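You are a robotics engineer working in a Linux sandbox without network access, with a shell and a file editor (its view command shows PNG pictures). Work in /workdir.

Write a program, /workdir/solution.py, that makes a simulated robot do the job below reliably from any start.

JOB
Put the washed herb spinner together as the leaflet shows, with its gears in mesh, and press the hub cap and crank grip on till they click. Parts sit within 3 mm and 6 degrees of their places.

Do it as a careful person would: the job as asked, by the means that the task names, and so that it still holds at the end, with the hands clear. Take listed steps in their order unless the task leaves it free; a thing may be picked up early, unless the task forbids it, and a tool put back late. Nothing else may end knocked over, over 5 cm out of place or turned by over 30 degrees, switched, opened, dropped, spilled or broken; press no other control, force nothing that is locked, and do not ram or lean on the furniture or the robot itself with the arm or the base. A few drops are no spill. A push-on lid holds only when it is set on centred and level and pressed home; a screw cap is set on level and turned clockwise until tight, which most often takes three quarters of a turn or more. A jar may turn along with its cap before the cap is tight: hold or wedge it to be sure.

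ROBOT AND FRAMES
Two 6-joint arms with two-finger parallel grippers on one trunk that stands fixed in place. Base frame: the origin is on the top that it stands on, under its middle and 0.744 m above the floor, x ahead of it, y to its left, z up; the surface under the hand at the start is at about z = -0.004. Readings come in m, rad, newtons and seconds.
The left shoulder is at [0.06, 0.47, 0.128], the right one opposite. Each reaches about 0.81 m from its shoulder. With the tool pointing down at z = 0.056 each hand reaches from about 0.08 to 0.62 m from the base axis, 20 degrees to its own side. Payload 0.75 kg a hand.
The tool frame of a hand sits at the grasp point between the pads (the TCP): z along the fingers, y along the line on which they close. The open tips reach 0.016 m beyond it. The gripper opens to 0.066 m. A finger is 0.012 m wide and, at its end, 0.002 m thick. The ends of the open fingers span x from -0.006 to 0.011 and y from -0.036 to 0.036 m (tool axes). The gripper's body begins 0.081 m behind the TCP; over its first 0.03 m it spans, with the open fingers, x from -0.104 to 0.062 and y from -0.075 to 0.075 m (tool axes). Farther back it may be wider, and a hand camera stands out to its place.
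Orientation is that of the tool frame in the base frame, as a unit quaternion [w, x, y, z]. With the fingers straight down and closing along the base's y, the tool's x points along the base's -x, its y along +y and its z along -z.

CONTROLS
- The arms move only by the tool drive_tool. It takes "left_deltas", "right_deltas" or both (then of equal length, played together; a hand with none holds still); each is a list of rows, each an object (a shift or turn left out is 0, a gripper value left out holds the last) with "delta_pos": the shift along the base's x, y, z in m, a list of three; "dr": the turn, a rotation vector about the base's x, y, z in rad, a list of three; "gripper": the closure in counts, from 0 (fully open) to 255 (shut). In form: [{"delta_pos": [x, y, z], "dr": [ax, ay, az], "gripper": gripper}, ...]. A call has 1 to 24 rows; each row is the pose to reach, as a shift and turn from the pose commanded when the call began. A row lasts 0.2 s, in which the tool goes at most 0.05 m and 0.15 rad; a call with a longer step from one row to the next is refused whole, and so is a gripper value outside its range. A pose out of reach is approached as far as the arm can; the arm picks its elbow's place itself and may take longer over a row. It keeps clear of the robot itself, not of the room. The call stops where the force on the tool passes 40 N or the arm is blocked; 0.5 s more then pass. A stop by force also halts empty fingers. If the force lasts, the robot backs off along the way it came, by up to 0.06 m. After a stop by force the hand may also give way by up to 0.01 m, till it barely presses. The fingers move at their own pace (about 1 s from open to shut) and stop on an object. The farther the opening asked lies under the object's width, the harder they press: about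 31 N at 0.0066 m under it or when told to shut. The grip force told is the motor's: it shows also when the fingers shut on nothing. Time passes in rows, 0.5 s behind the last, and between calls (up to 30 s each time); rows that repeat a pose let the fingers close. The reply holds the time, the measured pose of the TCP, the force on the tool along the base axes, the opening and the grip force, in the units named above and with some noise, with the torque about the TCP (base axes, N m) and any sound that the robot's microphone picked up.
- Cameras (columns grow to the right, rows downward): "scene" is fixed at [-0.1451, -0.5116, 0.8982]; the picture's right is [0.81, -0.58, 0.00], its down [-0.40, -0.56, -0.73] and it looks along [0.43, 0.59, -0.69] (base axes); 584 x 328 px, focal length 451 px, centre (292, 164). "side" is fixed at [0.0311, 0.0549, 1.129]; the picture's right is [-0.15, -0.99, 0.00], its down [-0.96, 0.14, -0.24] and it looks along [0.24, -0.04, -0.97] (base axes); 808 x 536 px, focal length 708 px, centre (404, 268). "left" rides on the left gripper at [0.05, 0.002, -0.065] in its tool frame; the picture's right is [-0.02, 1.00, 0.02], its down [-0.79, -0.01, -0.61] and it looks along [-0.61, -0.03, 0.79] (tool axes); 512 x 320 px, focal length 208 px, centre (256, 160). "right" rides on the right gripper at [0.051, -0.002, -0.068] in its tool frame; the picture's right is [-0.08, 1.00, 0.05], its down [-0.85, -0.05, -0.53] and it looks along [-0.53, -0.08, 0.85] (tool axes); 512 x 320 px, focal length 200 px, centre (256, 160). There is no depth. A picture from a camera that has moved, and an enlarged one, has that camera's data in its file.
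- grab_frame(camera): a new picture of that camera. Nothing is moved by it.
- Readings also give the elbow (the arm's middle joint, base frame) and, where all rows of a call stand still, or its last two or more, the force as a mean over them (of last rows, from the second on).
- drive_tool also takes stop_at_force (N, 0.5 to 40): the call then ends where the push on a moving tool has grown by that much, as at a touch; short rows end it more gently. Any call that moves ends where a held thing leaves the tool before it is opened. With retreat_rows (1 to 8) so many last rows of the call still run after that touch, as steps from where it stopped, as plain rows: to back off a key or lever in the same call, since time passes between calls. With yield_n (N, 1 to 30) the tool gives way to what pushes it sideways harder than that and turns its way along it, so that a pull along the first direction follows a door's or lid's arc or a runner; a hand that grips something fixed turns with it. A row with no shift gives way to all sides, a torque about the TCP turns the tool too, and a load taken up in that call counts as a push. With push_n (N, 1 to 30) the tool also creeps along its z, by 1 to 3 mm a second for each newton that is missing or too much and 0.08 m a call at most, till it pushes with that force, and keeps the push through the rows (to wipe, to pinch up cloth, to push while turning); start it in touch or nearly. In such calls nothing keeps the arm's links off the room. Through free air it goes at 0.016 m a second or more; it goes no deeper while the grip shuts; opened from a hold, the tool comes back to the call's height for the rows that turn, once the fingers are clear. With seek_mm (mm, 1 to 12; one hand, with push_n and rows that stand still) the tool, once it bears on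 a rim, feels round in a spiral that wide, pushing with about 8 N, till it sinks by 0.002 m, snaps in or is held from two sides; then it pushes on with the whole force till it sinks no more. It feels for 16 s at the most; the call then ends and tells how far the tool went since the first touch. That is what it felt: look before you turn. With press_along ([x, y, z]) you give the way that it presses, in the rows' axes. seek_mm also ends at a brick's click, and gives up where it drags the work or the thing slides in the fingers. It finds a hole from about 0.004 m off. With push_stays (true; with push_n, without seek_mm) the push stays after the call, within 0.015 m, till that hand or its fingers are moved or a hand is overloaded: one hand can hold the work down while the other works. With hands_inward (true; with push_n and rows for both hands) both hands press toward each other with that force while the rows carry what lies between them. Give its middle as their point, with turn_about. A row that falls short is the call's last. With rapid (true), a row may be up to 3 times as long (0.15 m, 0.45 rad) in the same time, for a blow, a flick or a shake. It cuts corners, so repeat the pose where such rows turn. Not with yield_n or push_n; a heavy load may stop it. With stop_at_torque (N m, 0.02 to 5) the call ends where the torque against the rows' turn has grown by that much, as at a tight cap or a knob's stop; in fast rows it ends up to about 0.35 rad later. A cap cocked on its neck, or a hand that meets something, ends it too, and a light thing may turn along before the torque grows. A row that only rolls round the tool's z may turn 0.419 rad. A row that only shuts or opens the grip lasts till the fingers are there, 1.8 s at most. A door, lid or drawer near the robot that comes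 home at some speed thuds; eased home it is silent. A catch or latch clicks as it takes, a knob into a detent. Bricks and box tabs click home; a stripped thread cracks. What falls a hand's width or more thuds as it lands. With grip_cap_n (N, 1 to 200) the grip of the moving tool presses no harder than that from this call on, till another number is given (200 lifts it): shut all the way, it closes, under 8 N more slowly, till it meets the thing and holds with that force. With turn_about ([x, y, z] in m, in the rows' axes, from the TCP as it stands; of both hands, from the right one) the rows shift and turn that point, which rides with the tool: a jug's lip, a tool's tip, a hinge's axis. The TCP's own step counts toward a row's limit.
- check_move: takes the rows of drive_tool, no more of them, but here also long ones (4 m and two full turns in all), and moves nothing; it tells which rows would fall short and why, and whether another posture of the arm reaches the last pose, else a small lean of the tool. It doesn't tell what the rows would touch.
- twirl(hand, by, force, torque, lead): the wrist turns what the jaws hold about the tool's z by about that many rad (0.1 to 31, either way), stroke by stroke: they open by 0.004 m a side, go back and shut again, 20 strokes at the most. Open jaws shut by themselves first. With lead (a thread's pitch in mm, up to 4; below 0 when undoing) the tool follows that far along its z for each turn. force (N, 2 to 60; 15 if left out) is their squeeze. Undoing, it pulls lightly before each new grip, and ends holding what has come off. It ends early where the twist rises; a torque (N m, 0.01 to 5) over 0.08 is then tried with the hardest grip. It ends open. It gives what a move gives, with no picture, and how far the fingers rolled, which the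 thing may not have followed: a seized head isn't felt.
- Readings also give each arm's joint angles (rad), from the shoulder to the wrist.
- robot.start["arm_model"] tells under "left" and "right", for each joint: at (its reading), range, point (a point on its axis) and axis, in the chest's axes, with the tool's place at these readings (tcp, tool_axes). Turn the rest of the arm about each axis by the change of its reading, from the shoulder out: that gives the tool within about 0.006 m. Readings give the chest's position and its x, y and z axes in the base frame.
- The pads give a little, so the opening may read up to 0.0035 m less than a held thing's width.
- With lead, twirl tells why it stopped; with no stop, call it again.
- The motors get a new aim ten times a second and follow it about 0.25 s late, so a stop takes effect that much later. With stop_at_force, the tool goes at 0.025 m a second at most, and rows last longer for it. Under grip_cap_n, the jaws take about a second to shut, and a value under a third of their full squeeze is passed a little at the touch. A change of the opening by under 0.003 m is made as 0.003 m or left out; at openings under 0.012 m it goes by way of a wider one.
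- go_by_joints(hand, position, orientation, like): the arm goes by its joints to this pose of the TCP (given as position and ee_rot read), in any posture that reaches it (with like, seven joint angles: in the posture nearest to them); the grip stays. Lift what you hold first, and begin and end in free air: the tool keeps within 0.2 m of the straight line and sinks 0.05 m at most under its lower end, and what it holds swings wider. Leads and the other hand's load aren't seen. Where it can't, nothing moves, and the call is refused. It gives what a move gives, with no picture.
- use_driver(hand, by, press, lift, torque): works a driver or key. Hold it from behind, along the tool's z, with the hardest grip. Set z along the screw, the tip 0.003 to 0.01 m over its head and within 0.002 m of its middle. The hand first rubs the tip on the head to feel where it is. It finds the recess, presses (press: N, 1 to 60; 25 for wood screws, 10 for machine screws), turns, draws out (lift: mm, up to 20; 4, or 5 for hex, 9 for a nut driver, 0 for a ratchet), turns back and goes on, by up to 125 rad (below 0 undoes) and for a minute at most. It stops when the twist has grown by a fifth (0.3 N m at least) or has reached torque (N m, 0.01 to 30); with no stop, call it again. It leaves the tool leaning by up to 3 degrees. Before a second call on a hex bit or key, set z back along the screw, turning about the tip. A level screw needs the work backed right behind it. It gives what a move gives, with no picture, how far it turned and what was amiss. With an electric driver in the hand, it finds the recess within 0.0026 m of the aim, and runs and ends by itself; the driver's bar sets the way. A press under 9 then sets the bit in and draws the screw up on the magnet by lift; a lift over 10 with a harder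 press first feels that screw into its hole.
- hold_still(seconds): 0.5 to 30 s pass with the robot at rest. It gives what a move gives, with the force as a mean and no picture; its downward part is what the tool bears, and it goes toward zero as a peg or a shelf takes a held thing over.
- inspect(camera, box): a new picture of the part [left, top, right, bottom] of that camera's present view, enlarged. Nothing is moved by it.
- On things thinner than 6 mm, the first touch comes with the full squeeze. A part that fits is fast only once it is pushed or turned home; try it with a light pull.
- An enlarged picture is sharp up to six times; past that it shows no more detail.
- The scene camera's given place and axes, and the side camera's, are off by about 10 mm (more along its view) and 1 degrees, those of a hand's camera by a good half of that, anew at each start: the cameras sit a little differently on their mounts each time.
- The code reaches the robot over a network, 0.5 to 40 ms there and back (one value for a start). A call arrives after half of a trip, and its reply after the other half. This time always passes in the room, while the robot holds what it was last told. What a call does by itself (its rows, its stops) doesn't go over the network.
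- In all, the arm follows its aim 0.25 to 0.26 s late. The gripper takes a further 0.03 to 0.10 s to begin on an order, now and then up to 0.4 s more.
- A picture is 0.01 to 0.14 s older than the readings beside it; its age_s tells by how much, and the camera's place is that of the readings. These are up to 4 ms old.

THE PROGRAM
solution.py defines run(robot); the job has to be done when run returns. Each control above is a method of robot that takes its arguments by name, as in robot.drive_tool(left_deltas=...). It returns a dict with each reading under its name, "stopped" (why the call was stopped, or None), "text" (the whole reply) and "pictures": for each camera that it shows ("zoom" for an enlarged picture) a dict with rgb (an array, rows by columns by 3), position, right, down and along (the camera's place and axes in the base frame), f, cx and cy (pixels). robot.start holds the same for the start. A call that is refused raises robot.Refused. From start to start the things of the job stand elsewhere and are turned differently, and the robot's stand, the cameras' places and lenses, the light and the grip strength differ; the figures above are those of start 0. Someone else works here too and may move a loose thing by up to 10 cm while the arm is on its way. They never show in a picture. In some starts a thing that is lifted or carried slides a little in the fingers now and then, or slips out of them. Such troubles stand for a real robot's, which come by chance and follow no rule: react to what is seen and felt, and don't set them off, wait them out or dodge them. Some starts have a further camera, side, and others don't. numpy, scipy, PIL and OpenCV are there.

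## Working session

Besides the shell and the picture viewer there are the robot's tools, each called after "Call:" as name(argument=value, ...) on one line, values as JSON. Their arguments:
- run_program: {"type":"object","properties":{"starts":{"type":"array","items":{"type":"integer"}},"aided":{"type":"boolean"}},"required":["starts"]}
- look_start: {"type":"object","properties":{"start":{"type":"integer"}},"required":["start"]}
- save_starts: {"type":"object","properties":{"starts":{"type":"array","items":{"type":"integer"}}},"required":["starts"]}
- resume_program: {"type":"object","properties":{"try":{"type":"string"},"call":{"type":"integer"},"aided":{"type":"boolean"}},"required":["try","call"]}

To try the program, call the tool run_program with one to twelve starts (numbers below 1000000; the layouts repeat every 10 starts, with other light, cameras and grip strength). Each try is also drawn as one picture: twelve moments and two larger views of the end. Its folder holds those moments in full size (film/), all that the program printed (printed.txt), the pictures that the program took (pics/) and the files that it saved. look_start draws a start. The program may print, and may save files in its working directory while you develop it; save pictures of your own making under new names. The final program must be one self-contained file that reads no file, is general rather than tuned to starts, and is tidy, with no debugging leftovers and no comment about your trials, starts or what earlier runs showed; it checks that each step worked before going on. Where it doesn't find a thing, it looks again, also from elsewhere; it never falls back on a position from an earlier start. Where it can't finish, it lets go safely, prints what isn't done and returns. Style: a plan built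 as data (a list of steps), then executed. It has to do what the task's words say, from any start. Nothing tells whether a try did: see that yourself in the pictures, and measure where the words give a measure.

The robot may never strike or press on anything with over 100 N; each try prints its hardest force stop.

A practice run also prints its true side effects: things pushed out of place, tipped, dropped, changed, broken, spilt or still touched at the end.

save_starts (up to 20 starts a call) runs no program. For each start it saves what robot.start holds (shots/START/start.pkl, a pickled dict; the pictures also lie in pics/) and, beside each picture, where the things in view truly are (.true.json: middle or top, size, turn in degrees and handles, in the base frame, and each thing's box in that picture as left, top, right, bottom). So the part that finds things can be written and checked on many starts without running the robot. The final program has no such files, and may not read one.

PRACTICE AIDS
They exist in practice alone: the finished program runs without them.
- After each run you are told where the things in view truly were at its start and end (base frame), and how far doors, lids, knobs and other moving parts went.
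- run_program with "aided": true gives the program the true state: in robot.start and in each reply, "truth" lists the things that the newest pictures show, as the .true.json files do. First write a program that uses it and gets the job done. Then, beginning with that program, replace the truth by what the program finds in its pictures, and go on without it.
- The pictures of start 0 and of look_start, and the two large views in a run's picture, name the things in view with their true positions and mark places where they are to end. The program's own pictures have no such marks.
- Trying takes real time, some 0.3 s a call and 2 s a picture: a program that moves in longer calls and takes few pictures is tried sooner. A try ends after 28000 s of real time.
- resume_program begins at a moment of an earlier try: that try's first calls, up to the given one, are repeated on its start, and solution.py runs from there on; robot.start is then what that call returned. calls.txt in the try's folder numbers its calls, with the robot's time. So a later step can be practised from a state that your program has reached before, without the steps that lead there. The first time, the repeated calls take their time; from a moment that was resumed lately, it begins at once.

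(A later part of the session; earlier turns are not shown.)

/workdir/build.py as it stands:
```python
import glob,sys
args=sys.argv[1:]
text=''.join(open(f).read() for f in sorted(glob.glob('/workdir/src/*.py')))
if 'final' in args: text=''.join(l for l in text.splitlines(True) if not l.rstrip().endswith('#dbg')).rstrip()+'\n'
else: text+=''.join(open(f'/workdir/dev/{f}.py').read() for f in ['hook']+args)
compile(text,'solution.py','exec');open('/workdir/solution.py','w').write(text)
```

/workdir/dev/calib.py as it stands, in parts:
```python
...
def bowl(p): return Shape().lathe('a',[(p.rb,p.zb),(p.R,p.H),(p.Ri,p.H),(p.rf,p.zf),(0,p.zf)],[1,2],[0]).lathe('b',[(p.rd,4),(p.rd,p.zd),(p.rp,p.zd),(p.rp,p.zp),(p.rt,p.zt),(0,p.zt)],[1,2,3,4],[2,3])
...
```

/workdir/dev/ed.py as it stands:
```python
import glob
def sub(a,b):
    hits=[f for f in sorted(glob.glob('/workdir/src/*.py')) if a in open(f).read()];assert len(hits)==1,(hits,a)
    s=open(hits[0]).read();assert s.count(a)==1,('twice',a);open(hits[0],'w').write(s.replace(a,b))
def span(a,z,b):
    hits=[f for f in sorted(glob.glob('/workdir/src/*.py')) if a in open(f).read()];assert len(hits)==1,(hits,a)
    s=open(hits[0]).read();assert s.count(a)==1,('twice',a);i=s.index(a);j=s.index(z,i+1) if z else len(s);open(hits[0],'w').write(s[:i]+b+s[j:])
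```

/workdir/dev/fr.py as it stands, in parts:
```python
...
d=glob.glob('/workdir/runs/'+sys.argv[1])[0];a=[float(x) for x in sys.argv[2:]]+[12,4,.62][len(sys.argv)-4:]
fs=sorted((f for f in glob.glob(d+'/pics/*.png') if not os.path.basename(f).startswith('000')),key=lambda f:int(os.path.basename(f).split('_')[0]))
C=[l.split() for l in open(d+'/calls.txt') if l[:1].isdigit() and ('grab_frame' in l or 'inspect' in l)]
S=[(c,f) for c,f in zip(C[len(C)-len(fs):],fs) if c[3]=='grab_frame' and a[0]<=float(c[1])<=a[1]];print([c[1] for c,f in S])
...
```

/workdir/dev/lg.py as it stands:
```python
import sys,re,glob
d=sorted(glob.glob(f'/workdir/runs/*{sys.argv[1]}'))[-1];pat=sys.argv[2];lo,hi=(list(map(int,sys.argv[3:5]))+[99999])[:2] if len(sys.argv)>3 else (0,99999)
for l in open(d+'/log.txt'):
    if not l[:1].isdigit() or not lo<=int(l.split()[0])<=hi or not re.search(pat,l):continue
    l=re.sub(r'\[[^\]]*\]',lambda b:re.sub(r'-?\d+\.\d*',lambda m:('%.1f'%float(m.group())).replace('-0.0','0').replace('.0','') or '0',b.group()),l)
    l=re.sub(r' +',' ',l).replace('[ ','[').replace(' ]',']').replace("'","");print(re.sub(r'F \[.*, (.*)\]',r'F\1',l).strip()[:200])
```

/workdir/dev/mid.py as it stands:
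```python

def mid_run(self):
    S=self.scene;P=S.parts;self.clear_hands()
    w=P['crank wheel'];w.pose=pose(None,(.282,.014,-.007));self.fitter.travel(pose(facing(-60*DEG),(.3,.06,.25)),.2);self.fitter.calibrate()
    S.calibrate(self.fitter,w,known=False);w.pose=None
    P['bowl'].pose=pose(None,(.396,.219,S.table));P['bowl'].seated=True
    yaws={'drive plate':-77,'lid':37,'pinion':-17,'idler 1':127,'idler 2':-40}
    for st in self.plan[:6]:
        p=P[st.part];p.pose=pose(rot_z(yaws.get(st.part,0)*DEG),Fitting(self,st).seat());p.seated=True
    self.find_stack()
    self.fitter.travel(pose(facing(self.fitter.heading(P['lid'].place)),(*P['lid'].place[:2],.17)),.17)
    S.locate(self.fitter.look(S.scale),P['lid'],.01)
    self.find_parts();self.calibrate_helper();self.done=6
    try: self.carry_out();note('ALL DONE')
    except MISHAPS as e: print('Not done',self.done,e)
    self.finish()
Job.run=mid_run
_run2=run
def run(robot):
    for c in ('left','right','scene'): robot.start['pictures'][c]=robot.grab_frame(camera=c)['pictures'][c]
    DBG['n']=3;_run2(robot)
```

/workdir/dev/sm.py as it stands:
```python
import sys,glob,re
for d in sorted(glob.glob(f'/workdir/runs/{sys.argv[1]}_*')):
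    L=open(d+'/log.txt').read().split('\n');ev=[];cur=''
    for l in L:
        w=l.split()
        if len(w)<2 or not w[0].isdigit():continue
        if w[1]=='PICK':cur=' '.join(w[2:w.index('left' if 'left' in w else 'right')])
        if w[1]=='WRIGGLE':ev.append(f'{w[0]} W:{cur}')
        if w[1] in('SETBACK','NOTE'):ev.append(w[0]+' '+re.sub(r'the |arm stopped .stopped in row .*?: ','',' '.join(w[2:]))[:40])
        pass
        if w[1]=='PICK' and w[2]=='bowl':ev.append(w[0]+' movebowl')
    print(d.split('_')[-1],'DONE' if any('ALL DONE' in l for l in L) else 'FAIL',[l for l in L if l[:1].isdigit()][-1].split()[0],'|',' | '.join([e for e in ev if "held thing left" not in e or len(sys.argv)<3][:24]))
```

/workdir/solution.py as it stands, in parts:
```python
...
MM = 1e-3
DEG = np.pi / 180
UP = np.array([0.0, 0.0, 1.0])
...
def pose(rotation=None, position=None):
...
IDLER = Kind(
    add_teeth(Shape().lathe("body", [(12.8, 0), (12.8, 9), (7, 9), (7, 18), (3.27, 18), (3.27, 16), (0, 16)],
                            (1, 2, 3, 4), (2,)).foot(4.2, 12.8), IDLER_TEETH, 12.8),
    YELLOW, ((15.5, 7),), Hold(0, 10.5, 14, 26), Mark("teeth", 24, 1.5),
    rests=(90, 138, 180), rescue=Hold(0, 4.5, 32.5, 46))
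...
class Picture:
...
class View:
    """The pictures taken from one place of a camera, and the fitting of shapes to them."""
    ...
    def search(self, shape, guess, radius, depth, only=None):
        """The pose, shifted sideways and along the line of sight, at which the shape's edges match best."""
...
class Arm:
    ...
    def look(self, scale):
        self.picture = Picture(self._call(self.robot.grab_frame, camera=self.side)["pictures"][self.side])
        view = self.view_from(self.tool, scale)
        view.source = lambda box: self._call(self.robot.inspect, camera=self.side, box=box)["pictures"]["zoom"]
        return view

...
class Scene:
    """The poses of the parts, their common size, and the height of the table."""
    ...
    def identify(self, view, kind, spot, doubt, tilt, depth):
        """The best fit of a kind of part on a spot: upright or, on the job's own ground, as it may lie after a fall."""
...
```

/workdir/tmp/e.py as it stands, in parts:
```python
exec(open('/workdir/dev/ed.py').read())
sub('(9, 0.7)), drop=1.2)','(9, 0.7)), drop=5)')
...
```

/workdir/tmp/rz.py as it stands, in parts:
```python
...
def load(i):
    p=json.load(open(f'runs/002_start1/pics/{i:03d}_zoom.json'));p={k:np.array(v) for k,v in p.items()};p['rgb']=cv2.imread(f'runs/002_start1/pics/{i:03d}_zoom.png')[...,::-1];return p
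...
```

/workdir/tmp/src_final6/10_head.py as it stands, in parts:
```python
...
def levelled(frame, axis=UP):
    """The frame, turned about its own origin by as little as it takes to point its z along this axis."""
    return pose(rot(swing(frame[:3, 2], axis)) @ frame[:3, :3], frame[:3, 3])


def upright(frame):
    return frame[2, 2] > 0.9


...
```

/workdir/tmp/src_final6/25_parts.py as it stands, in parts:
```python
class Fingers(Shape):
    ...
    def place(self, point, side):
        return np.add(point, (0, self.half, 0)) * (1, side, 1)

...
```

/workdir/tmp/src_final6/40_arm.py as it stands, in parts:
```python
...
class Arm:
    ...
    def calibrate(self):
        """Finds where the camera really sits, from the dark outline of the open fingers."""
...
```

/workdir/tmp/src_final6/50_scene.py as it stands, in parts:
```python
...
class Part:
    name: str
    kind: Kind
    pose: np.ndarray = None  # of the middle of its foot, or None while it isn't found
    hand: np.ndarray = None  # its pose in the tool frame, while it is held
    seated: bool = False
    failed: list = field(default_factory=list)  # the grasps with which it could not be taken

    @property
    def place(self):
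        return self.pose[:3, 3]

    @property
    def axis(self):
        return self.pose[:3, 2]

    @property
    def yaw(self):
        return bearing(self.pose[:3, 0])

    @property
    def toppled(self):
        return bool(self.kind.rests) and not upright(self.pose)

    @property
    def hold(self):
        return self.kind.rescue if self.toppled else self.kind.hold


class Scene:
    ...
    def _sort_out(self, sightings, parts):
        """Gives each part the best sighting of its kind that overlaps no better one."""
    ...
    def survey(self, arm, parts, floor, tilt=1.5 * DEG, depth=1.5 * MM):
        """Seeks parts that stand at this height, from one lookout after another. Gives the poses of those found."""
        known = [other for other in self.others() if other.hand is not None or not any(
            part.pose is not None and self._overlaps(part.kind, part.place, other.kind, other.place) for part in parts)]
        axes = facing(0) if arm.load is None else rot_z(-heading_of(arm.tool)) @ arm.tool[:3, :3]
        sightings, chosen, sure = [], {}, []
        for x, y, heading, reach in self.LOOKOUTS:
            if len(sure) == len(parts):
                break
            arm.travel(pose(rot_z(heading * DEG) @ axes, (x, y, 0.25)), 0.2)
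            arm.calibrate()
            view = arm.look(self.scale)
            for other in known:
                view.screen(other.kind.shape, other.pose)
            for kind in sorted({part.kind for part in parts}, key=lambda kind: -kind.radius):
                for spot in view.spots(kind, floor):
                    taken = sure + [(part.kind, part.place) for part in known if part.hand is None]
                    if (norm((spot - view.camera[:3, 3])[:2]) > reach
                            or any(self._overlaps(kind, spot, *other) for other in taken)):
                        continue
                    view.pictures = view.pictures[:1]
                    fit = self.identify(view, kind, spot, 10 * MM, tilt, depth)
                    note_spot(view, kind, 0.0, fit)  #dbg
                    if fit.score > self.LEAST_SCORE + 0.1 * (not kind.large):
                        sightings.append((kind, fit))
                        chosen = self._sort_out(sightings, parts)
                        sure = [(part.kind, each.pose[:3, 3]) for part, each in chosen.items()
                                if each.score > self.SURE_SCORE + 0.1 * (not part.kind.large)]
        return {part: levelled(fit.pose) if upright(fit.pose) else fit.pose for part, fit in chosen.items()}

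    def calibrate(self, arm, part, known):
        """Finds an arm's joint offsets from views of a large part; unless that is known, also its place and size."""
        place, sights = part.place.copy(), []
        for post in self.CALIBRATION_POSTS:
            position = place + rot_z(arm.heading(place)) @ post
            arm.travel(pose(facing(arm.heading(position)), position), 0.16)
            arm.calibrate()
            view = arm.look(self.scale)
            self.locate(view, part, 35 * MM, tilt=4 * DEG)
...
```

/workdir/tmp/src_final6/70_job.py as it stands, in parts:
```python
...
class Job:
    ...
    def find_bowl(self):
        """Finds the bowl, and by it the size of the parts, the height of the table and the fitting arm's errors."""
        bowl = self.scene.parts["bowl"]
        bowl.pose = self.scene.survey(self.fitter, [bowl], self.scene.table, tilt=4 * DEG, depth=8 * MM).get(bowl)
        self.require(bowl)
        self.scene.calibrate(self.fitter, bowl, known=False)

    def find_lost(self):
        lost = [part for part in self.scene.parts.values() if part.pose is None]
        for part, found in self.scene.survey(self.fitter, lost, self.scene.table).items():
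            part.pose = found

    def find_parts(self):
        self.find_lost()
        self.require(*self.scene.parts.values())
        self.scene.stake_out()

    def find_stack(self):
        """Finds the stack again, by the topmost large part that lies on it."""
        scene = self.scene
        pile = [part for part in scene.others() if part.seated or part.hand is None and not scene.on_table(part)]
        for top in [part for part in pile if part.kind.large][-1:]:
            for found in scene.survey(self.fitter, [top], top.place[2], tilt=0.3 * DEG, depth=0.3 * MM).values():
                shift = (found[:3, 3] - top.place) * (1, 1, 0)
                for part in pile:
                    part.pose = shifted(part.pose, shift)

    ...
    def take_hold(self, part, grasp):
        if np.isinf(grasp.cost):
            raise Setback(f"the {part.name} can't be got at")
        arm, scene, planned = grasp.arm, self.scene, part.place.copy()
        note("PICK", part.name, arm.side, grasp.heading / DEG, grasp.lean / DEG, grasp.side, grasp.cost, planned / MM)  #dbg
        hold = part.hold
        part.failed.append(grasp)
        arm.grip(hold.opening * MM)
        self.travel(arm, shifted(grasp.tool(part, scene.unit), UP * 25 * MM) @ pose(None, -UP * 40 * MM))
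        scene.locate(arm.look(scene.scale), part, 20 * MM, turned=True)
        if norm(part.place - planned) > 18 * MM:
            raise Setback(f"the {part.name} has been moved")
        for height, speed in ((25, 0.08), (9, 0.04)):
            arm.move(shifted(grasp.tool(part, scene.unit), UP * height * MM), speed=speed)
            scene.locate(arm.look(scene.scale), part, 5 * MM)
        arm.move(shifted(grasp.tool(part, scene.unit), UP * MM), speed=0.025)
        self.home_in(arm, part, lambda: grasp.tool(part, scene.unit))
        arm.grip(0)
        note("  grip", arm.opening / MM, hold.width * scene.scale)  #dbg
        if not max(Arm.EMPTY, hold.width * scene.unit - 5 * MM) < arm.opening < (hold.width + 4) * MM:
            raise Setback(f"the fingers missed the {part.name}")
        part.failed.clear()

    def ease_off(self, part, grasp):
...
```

View /workdir/tmp/a.png

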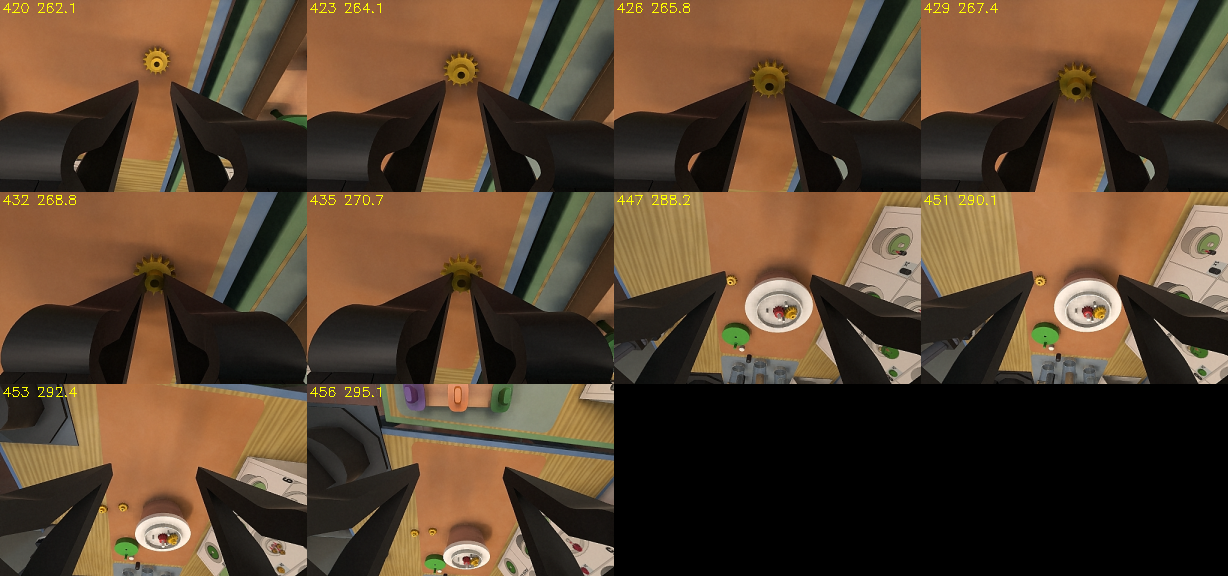

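```bash
cd /workdir && sed -e "s/(.282,.014,-.007)/(.266,-.055,-.004)/; s/(.3,.06,.25)/(.29,.02,.25)/; s/(.396,.219,S.table)/(.395,.136,S.table)/; s/yaws={.*}/yaws={'drive plate':-109,'lid':60,'pinion':-171}/; s/self.plan\[:6\]/self.plan[:4]/" -e "s/    self.find_parts();self.calibrate_helper();self.done=6/    one=P.pop('idler 1');self.find_parts();S.back,S.left=.55,.465;self.calibrate_helper();self.done=4\n    S.parts={k:(one if k=='idler 1' else P[k]) for k in ['bowl']+[s.part for s in self.plan]};note('NOTE stock');self.take_stock()/" dev/mid.py > dev/mid2.py; cat dev/mid2.py | sed -n 2,18p; python build.py mid2
```

```text
def mid_run(self):
    S=self.scene;P=S.parts;self.clear_hands()
    w=P['crank wheel'];w.pose=pose(None,(.266,-.055,-.004));self.fitter.travel(pose(facing(-60*DEG),(.29,.02,.25)),.2);self.fitter.calibrate()
    S.calibrate(self.fitter,w,known=False);w.pose=None
    P['bowl'].pose=pose(None,(.395,.136,S.table));P['bowl'].seated=True
    yaws={'drive plate':-109,'lid':60,'pinion':-171}
    for st in self.plan[:4]:
        p=P[st.part];p.pose=pose(rot_z(yaws.get(st.part,0)*DEG),Fitting(self,st).seat());p.seated=True
    self.find_stack()
    self.fitter.travel(pose(facing(self.fitter.heading(P['lid'].place)),(*P['lid'].place[:2],.17)),.17)
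    S.locate(self.fitter.look(S.scale),P['lid'],.01)
    one=P.pop('idler 1');self.find_parts();S.back,S.left=.55,.465;self.calibrate_helper();self.done=4
    S.parts={k:(one if k=='idler 1' else P[k]) for k in ['bowl']+[s.part for s in self.plan]};note('NOTE stock');self.take_stock()
    try: self.carry_out();note('ALL DONE')
    except MISHAPS as e: print('Not done',self.done,e)
    self.finish()
Job.run=mid_run
```

Call:
resume_program(try="070_start168", call=445, aided=true)

```text
start 168: the program ran to its end; ended at 894 s after 783 calls; force stops 0; side effects: none; picture: runs/071_start168/film.png
truly, at the start (base frame, m): spinner bowl middle [0.396, 0.136, 0.038], turned -78.0 degrees; spinner basket middle [0.299, 0.34, 0.028], turned -100.0 degrees; drive plate middle [0.486, 0.364, 0.024], turned -76.0 degrees; spinner lid middle [0.449, -0.062, 0.01], turned -78.0 degrees; pinion gear middle [0.254, 0.116, 0.005], turned -113.0 degrees; idler gear middle [0.196, 0.15, 0.005], turned -93.0 degrees; idler gear middle [0.266, 0.163, 0.005], turned -96.0 degrees; idler gear middle [0.373, 0.448, 0.005], turned -74.0 degrees; crank wheel middle [0.266, -0.055, 0.018], turned -93.0 degrees; hub cap middle [0.282, -0.143, 0.003], turned 83.0 degrees; crank grip middle [0.309, -0.205, 0.01], turned 56.0 degrees; filter housing middle [0.356, -0.247, 0.058], turned 40.0 degrees; filter housing middle [0.26, -0.287, 0.058], turned 116.0 degrees; filter housing middle [0.451, -0.306, 0.058], turned 102.0 degrees; orange lolly stick middle [0.35, 0.604, 0.044], turned -89.0 degrees; herb spinner leaflet middle [0.688, 0.123, 0.14], turned -94.0 degrees
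truly, at the end (base frame, m): spinner bowl middle [0.395, 0.136, 0.038], turned -78.0 degrees; spinner basket middle [0.395, 0.136, 0.037], turned -167.0 degrees; drive plate middle [0.395, 0.137, 0.09], turned 171.0 degrees; spinner lid middle [0.395, 0.137, 0.085], turned -61.0 degrees; pinion gear middle [0.395, 0.137, 0.093], turned 111.0 degrees; idler gear middle [0.409, 0.113, 0.093], turned -7.0 degrees; idler gear middle [0.368, 0.137, 0.093], turned -53.0 degrees; idler gear middle [0.409, 0.161, 0.093], turned -102.0 degrees; crank wheel middle [0.395, 0.137, 0.106], turned -109.0 degrees; hub cap middle [0.395, 0.137, 0.116], turned 32.0 degrees; crank grip middle [0.383, 0.103, 0.125], turned -77.0 degrees; carbon cartridge middle [0.265, -0.386, 0.042], turned -111.0 degrees; orange lolly stick middle [0.35, 0.604, 0.044], turned -89.0 degrees; resin cartridge middle [0.359, -0.371, 0.042], turned -108.0 degrees; seal ring middle [0.201, -0.5, 0.013], turned -104.0 degrees; filter housing middle [0.26, -0.287, 0.058], turned 116.0 degrees
```

```bash
cd /workdir && python dev/lg.py 071_start168 'CHECK|SETBACK|PICK|SET DOWN|NOTE|WRIGGLE|DONE|spot idler 0.0 0.[3-9]|truth idler' | head -40 | cut -c1-130
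```

```text
34 spot idler 0.0 0.81 173 off 14 [252.5 158.8 -3.7] [-0.1 0.1] {teeth: 0.48}
53 spot idler 0.0 0.78 182 off 15 [181.1 147.3 -5.4] [-0.4 0.1] {teeth: 0.46}
87 NOTE stock
120 spot idler 0.0 0.3 171 off 263 [613.9 -45.5 -5.9] [-1 -0.1] {teeth: 0.09}
162 spot idler 0.0 0.75 172 off 15 [409.1 134 88.2] [17.1 -2.3] {teeth: 0.44}
164 CHECK idler 1 [-13.6 -21.4 5.2] tilt [-2.6 -17.6]
164 truth idler [424 136] [82 113] -115.0 18
164 PICK idler 1 left -15.0 0.0 1 3.37 [408.9 134.2 88.6]
243 CHECK idler 1 [0.3 -0.2 -0.1] tilt [0.1 0]
243 truth idler [410 159] [84 102] -163.0 0
247 CHECK pinion [-0.2 0.9 0.1] tilt [0 -0.1]
251 CHECK idler 1 [0.4 -0.2 0] tilt [0.1 0.1]
251 truth idler [410 159] [84 102] -163.0 0
251 PICK idler 2 left -15.0 0.0 1 4.09 [252.5 158.8 -3.7]
315 CHECK idler 2 [0.4 -0.4 0] tilt [0.1 0.1]
315 truth idler [368 137] [84 102] -117.0 0
315 truth idler [410 160] [84 102] -164.0 0
319 CHECK pinion [-0.5 0.2 0.1] tilt [0.2 0]
323 CHECK idler 1 [-0.6 -0.1 1] tilt [0.1 -0.1]
323 truth idler [368 137] [84 102] -117.0 0
323 truth idler [410 160] [84 102] -164.0 0
327 CHECK idler 2 [0.4 -0.3 0] tilt [0.1 0.1]
327 truth idler [368 137] [84 102] -117.0 0
327 truth idler [410 160] [84 102] -164.0 0
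327 PICK idler 3 left -75.0 0.0 1 0.02 [181.1 147.3 -5.4]
385 CHECK idler 3 [0 -0.3 0] tilt [0.1 0]
385 truth idler [409 113] [84 102] -69.0 0
385 truth idler [368 137] [84 102] -117.0 0
385 truth idler [410 161] [84 102] -164.0 0
389 CHECK pinion [-0.5 -0.2 0.1] tilt [0.3 0.1]
393 CHECK idler 1 [0.3 -0.2 -0.1] tilt [0 0.2]
393 truth idler [409 113] [84 102] -69.0 0
393 truth idler [368 137] [84 102] -117.0 0
393 truth idler [410 161] [84 102] -164.0 0
397 CHECK idler 2 [0.2 -0.5 0] tilt [0.1 0.1]
397 truth idler [409 113] [84 102] -69.0 0
397 truth idler [368 137] [84 102] -117.0 0
397 truth idler [410 161] [84 102] -164.0 0
401 CHECK idler 3 [0.1 -0.2 0] tilt [0.1 0]
401 truth idler [409 113] [84 102] -69.0 0
```

```bash
cd /workdir && python build.py final && python - <<'EOF'
import glob,re,json,os,cv2,numpy as np
exec(open('/workdir/solution.py').read())
np.set_printoptions(precision=0,suppress=True)
d='/workdir/runs/070_start168'
fs=sorted((f for f in glob.glob(d+'/pics/*.png') if not os.path.basename(f).startswith('000')),key=lambda f:int(os.path.basename(f).split('_')[0]))
C=[l.split() for l in open(d+'/calls.txt') if l[:1].isdigit() and ('grab_frame' in l or 'inspect' in l)]
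def pic(f):
    j=json.load(open(f[:-4]+'.json'));j['rgb']=cv2.imread(f)[...,::-1];return j
I=[]
for c,f in zip(C[len(C)-len(fs):],fs):
    if not 451<=int(c[0])<=506: continue
    j=pic(f)
    if c[3]=='grab_frame': whole=Picture(j);continue
    Z=Picture(j);ray=whole.camera[:3,:3]@np.r_[(Z.size/2-Z.centre)/Z.f,1];o=whole.camera[:3,3];spot=o+ray*(0.005-o[2])/ray[2]-UP*.009
    v=View(whole,whole.camera,1.01);v.source=lambda b:j
    S=Scene({});S.scale=1.01;S.back,S.right,S.left=.55,-.195,.465
    fit=S.identify(v,IDLER,spot,.01,1.5*DEG,.0015);print(c[0],round(fit.score,2),fit.count,fit.pose[:3,3]/MM)
    i=cv2.resize(cv2.imread(f),(200,125));cv2.putText(i,c[0],(2,12),0,.45,(0,0,255));I.append(i)
I+=[I[0]*0]*(-len(I)%7);cv2.imwrite('/workdir/tmp/a.png',np.vstack([np.hstack(I[k:k+7]) for k in range(0,len(I),7)]))
EOF
python - <<'EOF'
import glob,re,collections
out=collections.Counter()
for g in sorted(glob.glob('/workdir/runs/0[3-7]*/log.txt')):
    for l in open(g):
        m=re.search(r'^(\d+)\s+spot (\w+) \S+ (\S+) (\d+) off (\d+) \[(.*?)\]',l)
        if m:
            s=float(m.group(3));small=m.group(2) in('pinion','idler','cap','grip');p=[float(x) for x in m.group(6).split()]
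            if (0.38<s<0.56 if small else 0.3<s<0.46) and p[2]<35: out[m.group(2),'true' if int(m.group(5))<30 else 'unknown' if m.group(5)=='9999' else 'false','in' if p[0]<560 and -200<p[1]<540 else 'out']+=1
print(out)
EOF
```

```text
454 0.1 172 [618. 457.  -7.]
457 0.17 181 [468. 599.  -7.]
458 0.1 181 [210. 526.  -1.]
461 0.05 173 [ 86. 130.  -3.]
464 0.16 172 [659. -95.  -3.]
465 0.12 172 [619. -58.  -6.]
466 0.09 172 [ 389. -254.   -4.]
467 0.16 172 [ 312. -247.   -7.]
470 0.17 171 [668. -87.  -2.]
471 0.21 172 [638. -70.  -3.]
472 0.08 171 [ 394. -251.   -6.]
475 0.18 172 [622. -69.  -6.]
476 0.07 174 [ 221. -123.   -6.]
477 0.09 172 [ 258. -244.   -7.]
478 0.25 172 [ 254. -154.   -9.]
481 0.09 171 [ 246. -231.   -7.]
482 0.07 174 [ 216. -113.   -7.]
485 0.16 172 [674. 122.  -2.]
492 0.24 172 [666. 248.   2.]
495 0.13 180 [200. 508.  -8.]
496 0.16 178 [468. 520.  -0.]
497 0.11 172 [563. 510.  -6.]
498 0.13 174 [507. 515.  -2.]
499 0.14 181 [444. 523.  -3.]
502 0.1 174 [225. 520.  -0.]
505 0.1 182 [307. 569.  -4.]
506 0.15 181 [457. 616.  -0.]
Counter({('pinion', 'false', 'in'): 23, ('pinion', 'unknown', 'in'): 20, ('pinion', 'false', 'out'): 14, ('pinion', 'true', 'in'): 7, ('basket', 'false', 'in'): 6, ('pinion', 'unknown', 'out'): 2, ('wheel', 'false', 'out'): 2, ('basket', 'unknown', 'in'): 2, ('grip', 'false', 'out'): 1, ('wheel', 'unknown', 'out'): 1, ('idler', 'false', 'in'): 1, ('idler', 'true', 'in'): 1})
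```

View /workdir/tmp/a.png

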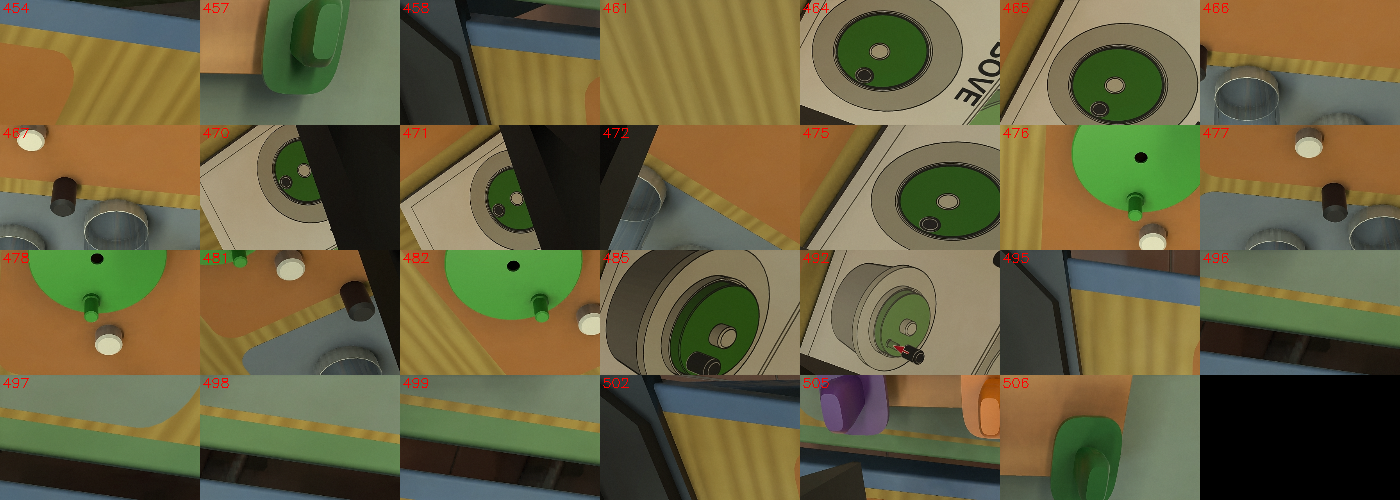

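```bash
cd /workdir && python - <<'EOF'
exec(open('dev/ed.py').read())
sub('''    seated: bool = False
''','''    seated: bool = False
    missed: bool = False  # whether it has been sought in vain since it was last held
''')
sub('''Gives the poses of those found."""''','''Gives the fits of those found."""''')
span('''                    if fit.score > self.LEAST_SCORE + 0.1 * (not kind.large):''','''    def calibrate(self, arm, part''','''                    if fit.score > self.LEAST_SCORE + 0.1 * (not kind.large):
                        fit.sure = fit.score > self.SURE_SCORE + 0.1 * (not kind.large)
                        fit.pose = levelled(fit.pose) if upright(fit.pose) else fit.pose
                        sightings.append((kind, fit))
                        chosen = self._sort_out(sightings, parts)
                        sure = [(part.kind, each.pose[:3, 3]) for part, each in chosen.items() if each.sure]
        return chosen

''')
sub('''        bowl.pose = self.scene.survey(self.fitter, [bowl], self.scene.table, tilt=4 * DEG, depth=8 * MM).get(bowl)
''','''        fit = self.scene.survey(self.fitter, [bowl], self.scene.table, tilt=4 * DEG, depth=8 * MM).get(bowl)
        bowl.pose = fit.pose if fit else None
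''')
span('''    def find_lost(self):''','''    def find_parts''','''    def find_lost(self):
        """Seeks the lost parts on the table. A doubtful sighting counts only once a search has been in vain."""
        lost = [part for part in self.scene.parts.values() if part.pose is None]
        for part, fit in self.scene.survey(self.fitter, lost, self.scene.table).items():
            if fit.sure or part.missed:
                part.pose = fit.pose
        for part in lost:
            part.missed = part.missed or part.pose is None

''')
sub('''            for found in scene.survey(self.fitter, [top], top.place[2], tilt=0.3 * DEG, depth=0.3 * MM).values():
                shift = (found[:3, 3] - top.place) * (1, 1, 0)''','''            for fit in scene.survey(self.fitter, [top], top.place[2], tilt=0.3 * DEG, depth=0.3 * MM).values():
                shift = (fit.pose[:3, 3] - top.place) * (1, 1, 0)''')
sub('''        part.failed.clear()
''','''        part.failed, part.missed = [], False
''')
EOF
grep -n "survey(" src/*; cat dev/drop.py; cat dev/slip.py
```

```text
src/50_scene.py:212:    def survey(self, arm, parts, floor, tilt=1.5 * DEG, depth=1.5 * MM):
src/70_job.py:308:        fit = self.scene.survey(self.fitter, [bowl], self.scene.table, tilt=4 * DEG, depth=8 * MM).get(bowl)
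src/70_job.py:316:        for part, fit in self.scene.survey(self.fitter, lost, self.scene.table).items():
src/70_job.py:332:            for fit in scene.survey(self.fitter, [top], top.place[2], tilt=0.3 * DEG, depth=0.3 * MM).values():
def topple(job,part,k):
    arm,scene,pl=job.fitter,job.scene,job.planner
    if norm((part.place-arm.chain.shoulder)[:2])>0.5 or part.place[1]>0.4:
        job.fetch(part);job.set_down(arm);job.withdraw(arm)
    hull,cols=hand_hull(part.hold.opening*MM),scene.columns(scene.others(part));best=[]
    for h in pl.HEADINGS:
        for l in (40*DEG,-40*DEG):
            g=Grasp(arm,h,l,1);t=g.tool(part,scene.unit);g.cost=pl.cost(arm,t,hull,cols)
            for h2 in pl.HEADINGS[::2]:
                t2=pose(facing(h2,-l*1.2),t[:3,3]+UP*(0.025+0.03*k));best.append((g.cost+pl.cost(arm,t2,hull,cols)+(l<0),g,t2))
    c,g,t2=min(best,key=lambda b:b[0])
    job.pick(part,g);job.travel(arm,t2,part)
    arm._drive([{'gripper':0,'delta_pos':[0,0.0,0]}]*6)
    arm.unload();part.pose=None
    job.withdraw(arm);job.find_lost()
def prelude(job):
    scene=job.scene
    for name in ['pinion','idler 1','hub cap','crank grip']:
        part=scene.parts[name]
        try:
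            for i in range(2):
                topple(job,part,i)
                note('DROPPED',name,None if part.pose is None else np.arccos(part.axis[2])/DEG)
                if part.pose is None or part.toppled: break
        except Setback as s: note('PRELUDE',s);job.take_stock()
        job.ATTEMPTS=3
        try: job.attempt(job.stand_up,part);note('STOOD',name)
        except Setback as s:
            note('NOT STOOD',name,s);job.take_stock()
            if part.pose is None: del scene.parts[name]
def _jr(self):
    for task in (self.clear_hands, self.find_bowl, self.find_parts, self.calibrate_helper): self.attempt(task)
    for step in PLAN[:2]: self.attempt(self.place,step)
    try: prelude(self)
    except Setback as s: note('PRELUDE',s)
    self.finish()
Job.run=_jr
RNG={};SLIPPED=set();_tv=Job.travel;_sd=Arm._send
def _tw(self,arm,tool,part=None):
    rng=RNG.setdefault(0,np.random.default_rng(int(abs(arm.robot.start['left_position'][0])*1e4)))
    if part is not None and part not in SLIPPED:
        SLIPPED.add(part)
        if rng.random()<0.55: arm.cut=int(rng.integers(3,14))
    try:_tv(self,arm,tool,part)
    finally: arm.cut=None
def _se(self,aims):
    cut=getattr(self,'cut',None)
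    if not cut or len(aims)<4: return _sd(self,aims)
    self.cut=None;cut=min(cut,len(aims)-1);d=self._drive
    def drive(rows):
        rows[min(cut,len(rows))-1]['gripper']=0;d(rows)
    self._drive=drive
    try:_sd(self,aims[:cut+3])
    finally: del self._drive
    self.grip(0);note('NOTE slip',self.load.name,cut)
    raise Stop('the held thing left the tool')
Job.travel=_tw;Arm._send=_se
```

```bash
cd /workdir; python build.py slip
```

```text
(no output)
```

Call:
run_program(starts=[168,163,160,157,165], aided=true)

```text
start 168: the program ran to its end; ended at 1151 s after 1444 calls; force stops 0; side effects: none; picture: runs/072_start168/film.png
truly, at the start (base frame, m): spinner bowl middle [0.396, 0.136, 0.038], turned -78.0 degrees; spinner basket middle [0.299, 0.34, 0.028], turned -100.0 degrees; drive plate middle [0.486, 0.364, 0.024], turned -76.0 degrees; spinner lid middle [0.449, -0.062, 0.01], turned -78.0 degrees; pinion gear middle [0.254, 0.116, 0.005], turned -113.0 degrees; idler gear middle [0.196, 0.15, 0.005], turned -93.0 degrees; idler gear middle [0.266, 0.163, 0.005], turned -96.0 degrees; idler gear middle [0.373, 0.448, 0.005], turned -74.0 degrees; crank wheel middle [0.266, -0.055, 0.018], turned -93.0 degrees; hub cap middle [0.282, -0.143, 0.003], turned 83.0 degrees; crank grip middle [0.309, -0.205, 0.01], turned 56.0 degrees; filter housing middle [0.356, -0.247, 0.058], turned 40.0 degrees; filter housing middle [0.26, -0.287, 0.058], turned 116.0 degrees; filter housing middle [0.451, -0.306, 0.058], turned 102.0 degrees; orange lolly stick middle [0.35, 0.604, 0.044], turned -89.0 degrees; herb spinner leaflet middle [0.688, 0.123, 0.14], turned -94.0 degrees
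truly, at the end (base frame, m): spinner bowl middle [0.397, 0.134, 0.038], turned -77.0 degrees; spinner basket middle [0.397, 0.135, 0.037], turned -114.0 degrees; drive plate middle [0.397, 0.136, 0.09], turned 175.0 degrees; spinner lid middle [0.397, 0.135, 0.085], turned -57.0 degrees; pinion gear middle [0.397, 0.136, 0.093], turned 115.0 degrees; idler gear middle [0.412, 0.112, 0.093], turned -149.0 degrees; idler gear middle [0.37, 0.134, 0.093], turned -51.0 degrees; idler gear middle [0.41, 0.159, 0.093], turned -51.0 degrees; crank wheel middle [0.397, 0.135, 0.106], turned -115.0 degrees; hub cap middle [0.397, 0.136, 0.116], turned 144.0 degrees; crank grip middle [0.382, 0.102, 0.125], turned -80.0 degrees; carbon cartridge middle [0.265, -0.386, 0.042], turned -111.0 degrees; orange lolly stick middle [0.35, 0.604, 0.044], turned -89.0 degrees; resin cartridge middle [0.359, -0.371, 0.042], turned -108.0 degrees; seal ring middle [0.201, -0.5, 0.013], turned -104.0 degrees; filter housing middle [0.26, -0.287, 0.058], turned 116.0 degrees

start 163: the program ran to its end; ended at 1280 s after 1226 calls; force stops 0; side effects: none; picture: runs/072_start163/film.png
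truly, at the start (base frame, m): spinner bowl middle [0.367, 0.237, 0.038], turned -86.0 degrees; spinner basket middle [0.438, 0.434, 0.029], turned -74.0 degrees; drive plate middle [0.286, 0.413, 0.026], turned -70.0 degrees; spinner lid middle [0.455, 0.041, 0.012], turned -91.0 degrees; pinion gear middle [0.365, -0.064, 0.008], turned -120.0 degrees; idler gear middle [0.206, 0.243, 0.008], turned -44.0 degrees; idler gear middle [0.261, 0.194, 0.008], turned -91.0 degrees; idler gear middle [0.348, 0.533, 0.008], turned -116.0 degrees; crank wheel middle [0.318, 0.027, 0.02], turned -77.0 degrees; hub cap middle [0.218, -0.023, 0.006], turned 99.0 degrees; crank grip middle [0.214, 0.147, 0.013], turned 138.0 degrees; seal ring middle [0.301, -0.459, 0.015], turned -90.0 degrees; carbon cartridge middle [0.345, -0.331, 0.045], turned -83.0 degrees; filter base middle [0.483, -0.537, 0.022], turned -107.0 degrees; seal rest middle [0.3, -0.558, 0.006], turned -90.0 degrees; resin cartridge middle [0.418, -0.291, 0.045], turned -66.0 degrees
truly, at the end (base frame, m): spinner bowl middle [0.367, 0.235, 0.038], turned -86.0 degrees; spinner basket middle [0.368, 0.235, 0.038], turned -102.0 degrees; drive plate middle [0.367, 0.235, 0.088], turned -85.0 degrees; spinner lid middle [0.367, 0.235, 0.083], turned -151.0 degrees; pinion gear middle [0.367, 0.235, 0.09], turned 94.0 degrees; idler gear middle [0.206, 0.243, 0.008], turned -44.0 degrees; idler gear middle [0.261, 0.194, 0.008], turned -91.0 degrees; idler gear middle [0.359, 0.59, 0.003], turned -81.0 degrees; crank wheel middle [0.318, 0.027, 0.02], turned -77.0 degrees; hub cap middle [0.218, -0.023, 0.006], turned 99.0 degrees; crank grip middle [0.214, 0.147, 0.013], turned 138.0 degrees; seal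 ring middle [0.301, -0.459, 0.015], turned -90.0 degrees; purple lolly stick middle [0.27, 0.632, 0.047], turned -70.0 degrees; seal ring middle [0.3, -0.558, 0.015], turned -90.0 degrees; carbon cartridge middle [0.345, -0.331, 0.045], turned -83.0 degrees; seal rest middle [0.3, -0.558, 0.006], turned -90.0 degrees
Not done: place idler 1, place idler 2, place idler 3, place crank wheel, place hub cap, press hub cap, place crank grip, press crank grip, turn hub cap - the idler 1 is nowhere to be seen

start 160: the program ran to its end; ended at 971 s after 1263 calls; force stops 0; side effects: none; picture: runs/072_start160/film.png
truly, at the start (base frame, m): spinner bowl middle [0.38, 0.183, 0.036], turned -63.0 degrees; spinner basket middle [0.268, 0.36, 0.026], turned -121.0 degrees; drive plate middle [0.453, 0.37, 0.023], turned -97.0 degrees; spinner lid middle [0.459, -0.045, 0.009], turned -102.0 degrees; pinion gear middle [0.518, 0.448, 0.005], turned -72.0 degrees; idler gear middle [0.269, -0.138, 0.005], turned -94.0 degrees; idler gear middle [0.26, 0.169, 0.005], turned -111.0 degrees; idler gear middle [0.256, 0.121, 0.005], turned -63.0 degrees; crank wheel middle [0.322, -0.016, 0.017], turned -99.0 degrees; hub cap middle [0.225, 0.013, 0.003], turned 87.0 degrees; crank grip middle [0.173, 0.218, 0.009], turned 78.0 degrees; sediment cartridge middle [0.452, -0.395, 0.042], turned -106.0 degrees; resin cartridge middle [0.34, -0.371, 0.042], turned -116.0 degrees; filter base middle [0.369, -0.571, 0.019], turned -107.0 degrees; filter housing middle [0.486, -0.293, 0.056], turned 103.0 degrees; seal ring middle [0.226, -0.458, 0.012], turned -92.0 degrees
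truly, at the end (base frame, m): spinner bowl middle [0.379, 0.182, 0.036], turned -63.0 degrees; spinner basket middle [0.38, 0.183, 0.035], turned -128.0 degrees; drive plate middle [0.38, 0.183, 0.086], turned 151.0 degrees; spinner lid middle [0.38, 0.183, 0.081], turned -89.0 degrees; pinion gear middle [0.38, 0.183, 0.088], turned 151.0 degrees; idler gear middle [0.357, 0.196, 0.088], turned -17.0 degrees; idler gear middle [0.38, 0.157, 0.088], turned -89.0 degrees; idler gear middle [0.402, 0.196, 0.088], turned -41.0 degrees; crank wheel middle [0.38, 0.183, 0.1], turned -105.0 degrees; hub cap middle [0.38, 0.183, 0.11], turned 36.0 degrees; crank grip middle [0.371, 0.149, 0.119], turned -82.0 degrees; resin cartridge middle [0.34, -0.371, 0.042], turned -116.0 degrees; purple lolly stick middle [0.29, 0.614, 0.044], turned -92.0 degrees; carbon cartridge middle [0.209, -0.366, 0.042], turned -140.0 degrees; seal ring middle [0.226, -0.458, 0.012], turned -92.0 degrees; orange lolly stick middle [0.365, 0.612, 0.044], turned -92.0 degrees

start 157: the program ran to its end; ended at 1089 s after 1319 calls; force stops 0; side effects: none; picture: runs/072_start157/film.png
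truly, at the start (base frame, m): spinner bowl middle [0.382, 0.192, 0.036], turned -80.0 degrees; spinner basket middle [0.239, 0.383, 0.026], turned -87.0 degrees; drive plate middle [0.495, 0.407, 0.022], turned -88.0 degrees; spinner lid middle [0.472, 0.044, 0.008], turned -88.0 degrees; pinion gear middle [0.248, 0.141, 0.003], turned -71.0 degrees; idler gear middle [0.294, 0.513, 0.003], turned -101.0 degrees; idler gear middle [0.342, -0.112, 0.003], turned -91.0 degrees; idler gear middle [0.184, 0.207, 0.003], turned -105.0 degrees; crank wheel middle [0.312, 0.018, 0.016], turned -105.0 degrees; hub cap middle [0.182, -0.022, 0.001], turned 118.0 degrees; crank grip middle [0.204, 0.277, 0.008], turned 57.0 degrees; resin cartridge middle [0.335, -0.353, 0.04], turned -115.0 degrees; filter base middle [0.443, -0.534, 0.017], turned -115.0 degrees; sediment cartridge middle [0.448, -0.334, 0.04], turned -108.0 degrees; filter housing middle [0.416, -0.257, 0.055], turned 113.0 degrees; seal ring middle [0.231, -0.489, 0.009], turned -83.0 degrees
truly, at the end (base frame, m): spinner bowl middle [0.382, 0.191, 0.036], turned -80.0 degrees; spinner basket middle [0.381, 0.192, 0.035], turned -117.0 degrees; drive plate middle [0.38, 0.191, 0.089], turned 166.0 degrees; spinner lid middle [0.381, 0.192, 0.084], turned 139.0 degrees; pinion gear middle [0.38, 0.192, 0.091], turned 167.0 degrees; idler gear middle [0.408, 0.201, 0.091], turned -98.0 degrees; idler gear middle [0.376, 0.164, 0.091], turned 164.0 degrees; idler gear middle [0.36, 0.21, 0.091], turned 68.0 degrees; crank wheel middle [0.381, 0.191, 0.105], turned -108.0 degrees; hub cap middle [0.38, 0.191, 0.115], turned 116.0 degrees; crank grip middle [0.369, 0.156, 0.124], turned 82.0 degrees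; resin cartridge middle [0.335, -0.353, 0.04], turned -115.0 degrees; seal ring middle [0.231, -0.489, 0.009], turned -83.0 degrees; seal rest middle [0.231, -0.489, 0.0], turned -83.0 degrees; seal ring middle [0.22, -0.398, 0.009], turned -83.0 degrees; carbon cartridge middle [0.265, -0.314, 0.04], turned -87.0 degrees

start 165: the program ran to its end; ended at 1381 s after 1528 calls; force stops 0; side effects: none; picture: runs/072_start165/film.png
truly, at the start (base frame, m): spinner bowl middle [0.389, 0.118, 0.032], turned -100.0 degrees; spinner basket middle [0.529, 0.311, 0.022], turned -99.0 degrees; drive plate middle [0.358, 0.325, 0.019], turned -75.0 degrees; spinner lid middle [0.477, -0.039, 0.005], turned -74.0 degrees; pinion gear middle [0.49, 0.4, 0.001], turned -95.0 degrees; idler gear middle [0.322, -0.096, 0.001], turned -98.0 degrees; idler gear middle [0.24, 0.145, 0.001], turned -96.0 degrees; idler gear middle [0.226, 0.078, 0.001], turned -133.0 degrees; crank wheel middle [0.25, -0.042, 0.013], turned -92.0 degrees; hub cap middle [0.234, 0.248, -0.002], turned 80.0 degrees; crank grip middle [0.158, -0.138, 0.005], turned 112.0 degrees; filter housing middle [0.375, -0.254, 0.053], turned 45.0 degrees; filter housing middle [0.188, -0.309, 0.053], turned 40.0 degrees; purple lolly stick middle [0.368, 0.594, 0.04], turned -97.0 degrees; orange lolly stick middle [0.443, 0.585, 0.04], turned -97.0 degrees; green lolly stick middle [0.517, 0.577, 0.04], turned -97.0 degrees
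truly, at the end (base frame, m): spinner bowl middle [0.389, 0.118, 0.032], turned -100.0 degrees; spinner basket middle [0.389, 0.118, 0.031], turned -107.0 degrees; drive plate middle [0.39, 0.118, 0.082], turned -91.0 degrees; spinner lid middle [0.39, 0.118, 0.077], turned -111.0 degrees; pinion gear middle [0.504, 0.537, 0.003], turned 75.0 degrees; idler gear middle [0.322, -0.096, 0.001], turned -98.0 degrees; idler gear middle [0.24, 0.145, 0.001], turned -96.0 degrees; idler gear middle [0.226, 0.078, 0.001], turned -133.0 degrees; crank wheel middle [0.25, -0.042, 0.013], turned -92.0 degrees; hub cap middle [0.234, 0.248, -0.002], turned 80.0 degrees; crank grip middle [0.158, -0.138, 0.005], turned 112.0 degrees; carbon cartridge middle [0.272, -0.392, 0.038], turned -42.0 degrees; resin cartridge middle [0.352, -0.379, 0.038], turned -83.0 degrees; purple lolly stick middle [0.368, 0.594, 0.04], turned -97.0 degrees; seal ring middle [0.213, -0.482, 0.007], turned -107.0 degrees; filter housing middle [0.188, -0.309, 0.053], turned 40.0 degrees
Not done: place pinion, place idler 1, place idler 2, place idler 3, place crank wheel, place hub cap, press hub cap, place crank grip, press crank grip, turn hub cap - the pinion is nowhere to be seen
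```

```bash
cd /workdir && python build.py final; python dev/sm.py 072 x
```

```text
start157 DONE 1318 | 232 slip lid 10 | 402 slip idler 1 6 | 564 slip idler 2 4 | 568 robot refused a call (row 7 steps farthe | 706 slip idler 3 9 | 826 slip crank wheel 9 | 950 slip hub cap 7
start160 DONE 1263 | 194 slip drive plate 6 | 437 slip idler 1 4 | 780 slip crank wheel 6 | 1001 slip crank grip 3
start163 FAIL 1226 | 293 slip pinion 4 | 453 slip idler 1 3 | 509 idler 1 is nowhere to be seen | 563 idler 1 is nowhere to be seen | 616 idler 1 is nowhere to be seen | 670 idler 1 is nowhere to be seen | 671 UNDO idler 1 | 728 idler 1 is nowhere to be seen | 781 idler 1 is nowhere to be seen | 834 idler 1 is nowhere to be seen | 888 idler 1 is nowhere to be seen | 940 idler 1 is nowhere to be seen | 941 UNDO idler 1 | 998 idler 1 is nowhere to be seen | 1051 idler 1 is nowhere to be seen | 1104 idler 1 is nowhere to be seen | 1157 idler 1 is nowhere to be seen | 1211 idler 1 is nowhere to be seen
start165 FAIL 1528 | 164 slip basket 5 | 356 slip lid 3 | 487 slip pinion 4 | 562 pinion is nowhere to be seen | 635 pinion is nowhere to be seen | 708 pinion is nowhere to be seen | 776 pinion is nowhere to be seen | 777 UNDO pinion | 851 pinion is nowhere to be seen | 923 pinion is nowhere to be seen | 996 pinion is nowhere to be seen | 1070 pinion is nowhere to be seen | 1142 pinion is nowhere to be seen | 1143 UNDO pinion | 1218 pinion is nowhere to be seen | 1290 pinion is nowhere to be seen | 1365 pinion is nowhere to be seen | 1441 pinion is nowhere to be seen | 1513 pinion is nowhere to be seen
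start168 DONE 1444 | 172 W:basket | 234 slip drive plate 3 | 323 lid is not where it should be | 445 slip pinion 5 | 567 slip idler 1 7 | 768 slip idler 3 10 | 932 W:idler 3 | 1022 W:crank wheel | 1071 slip hub cap 3
```

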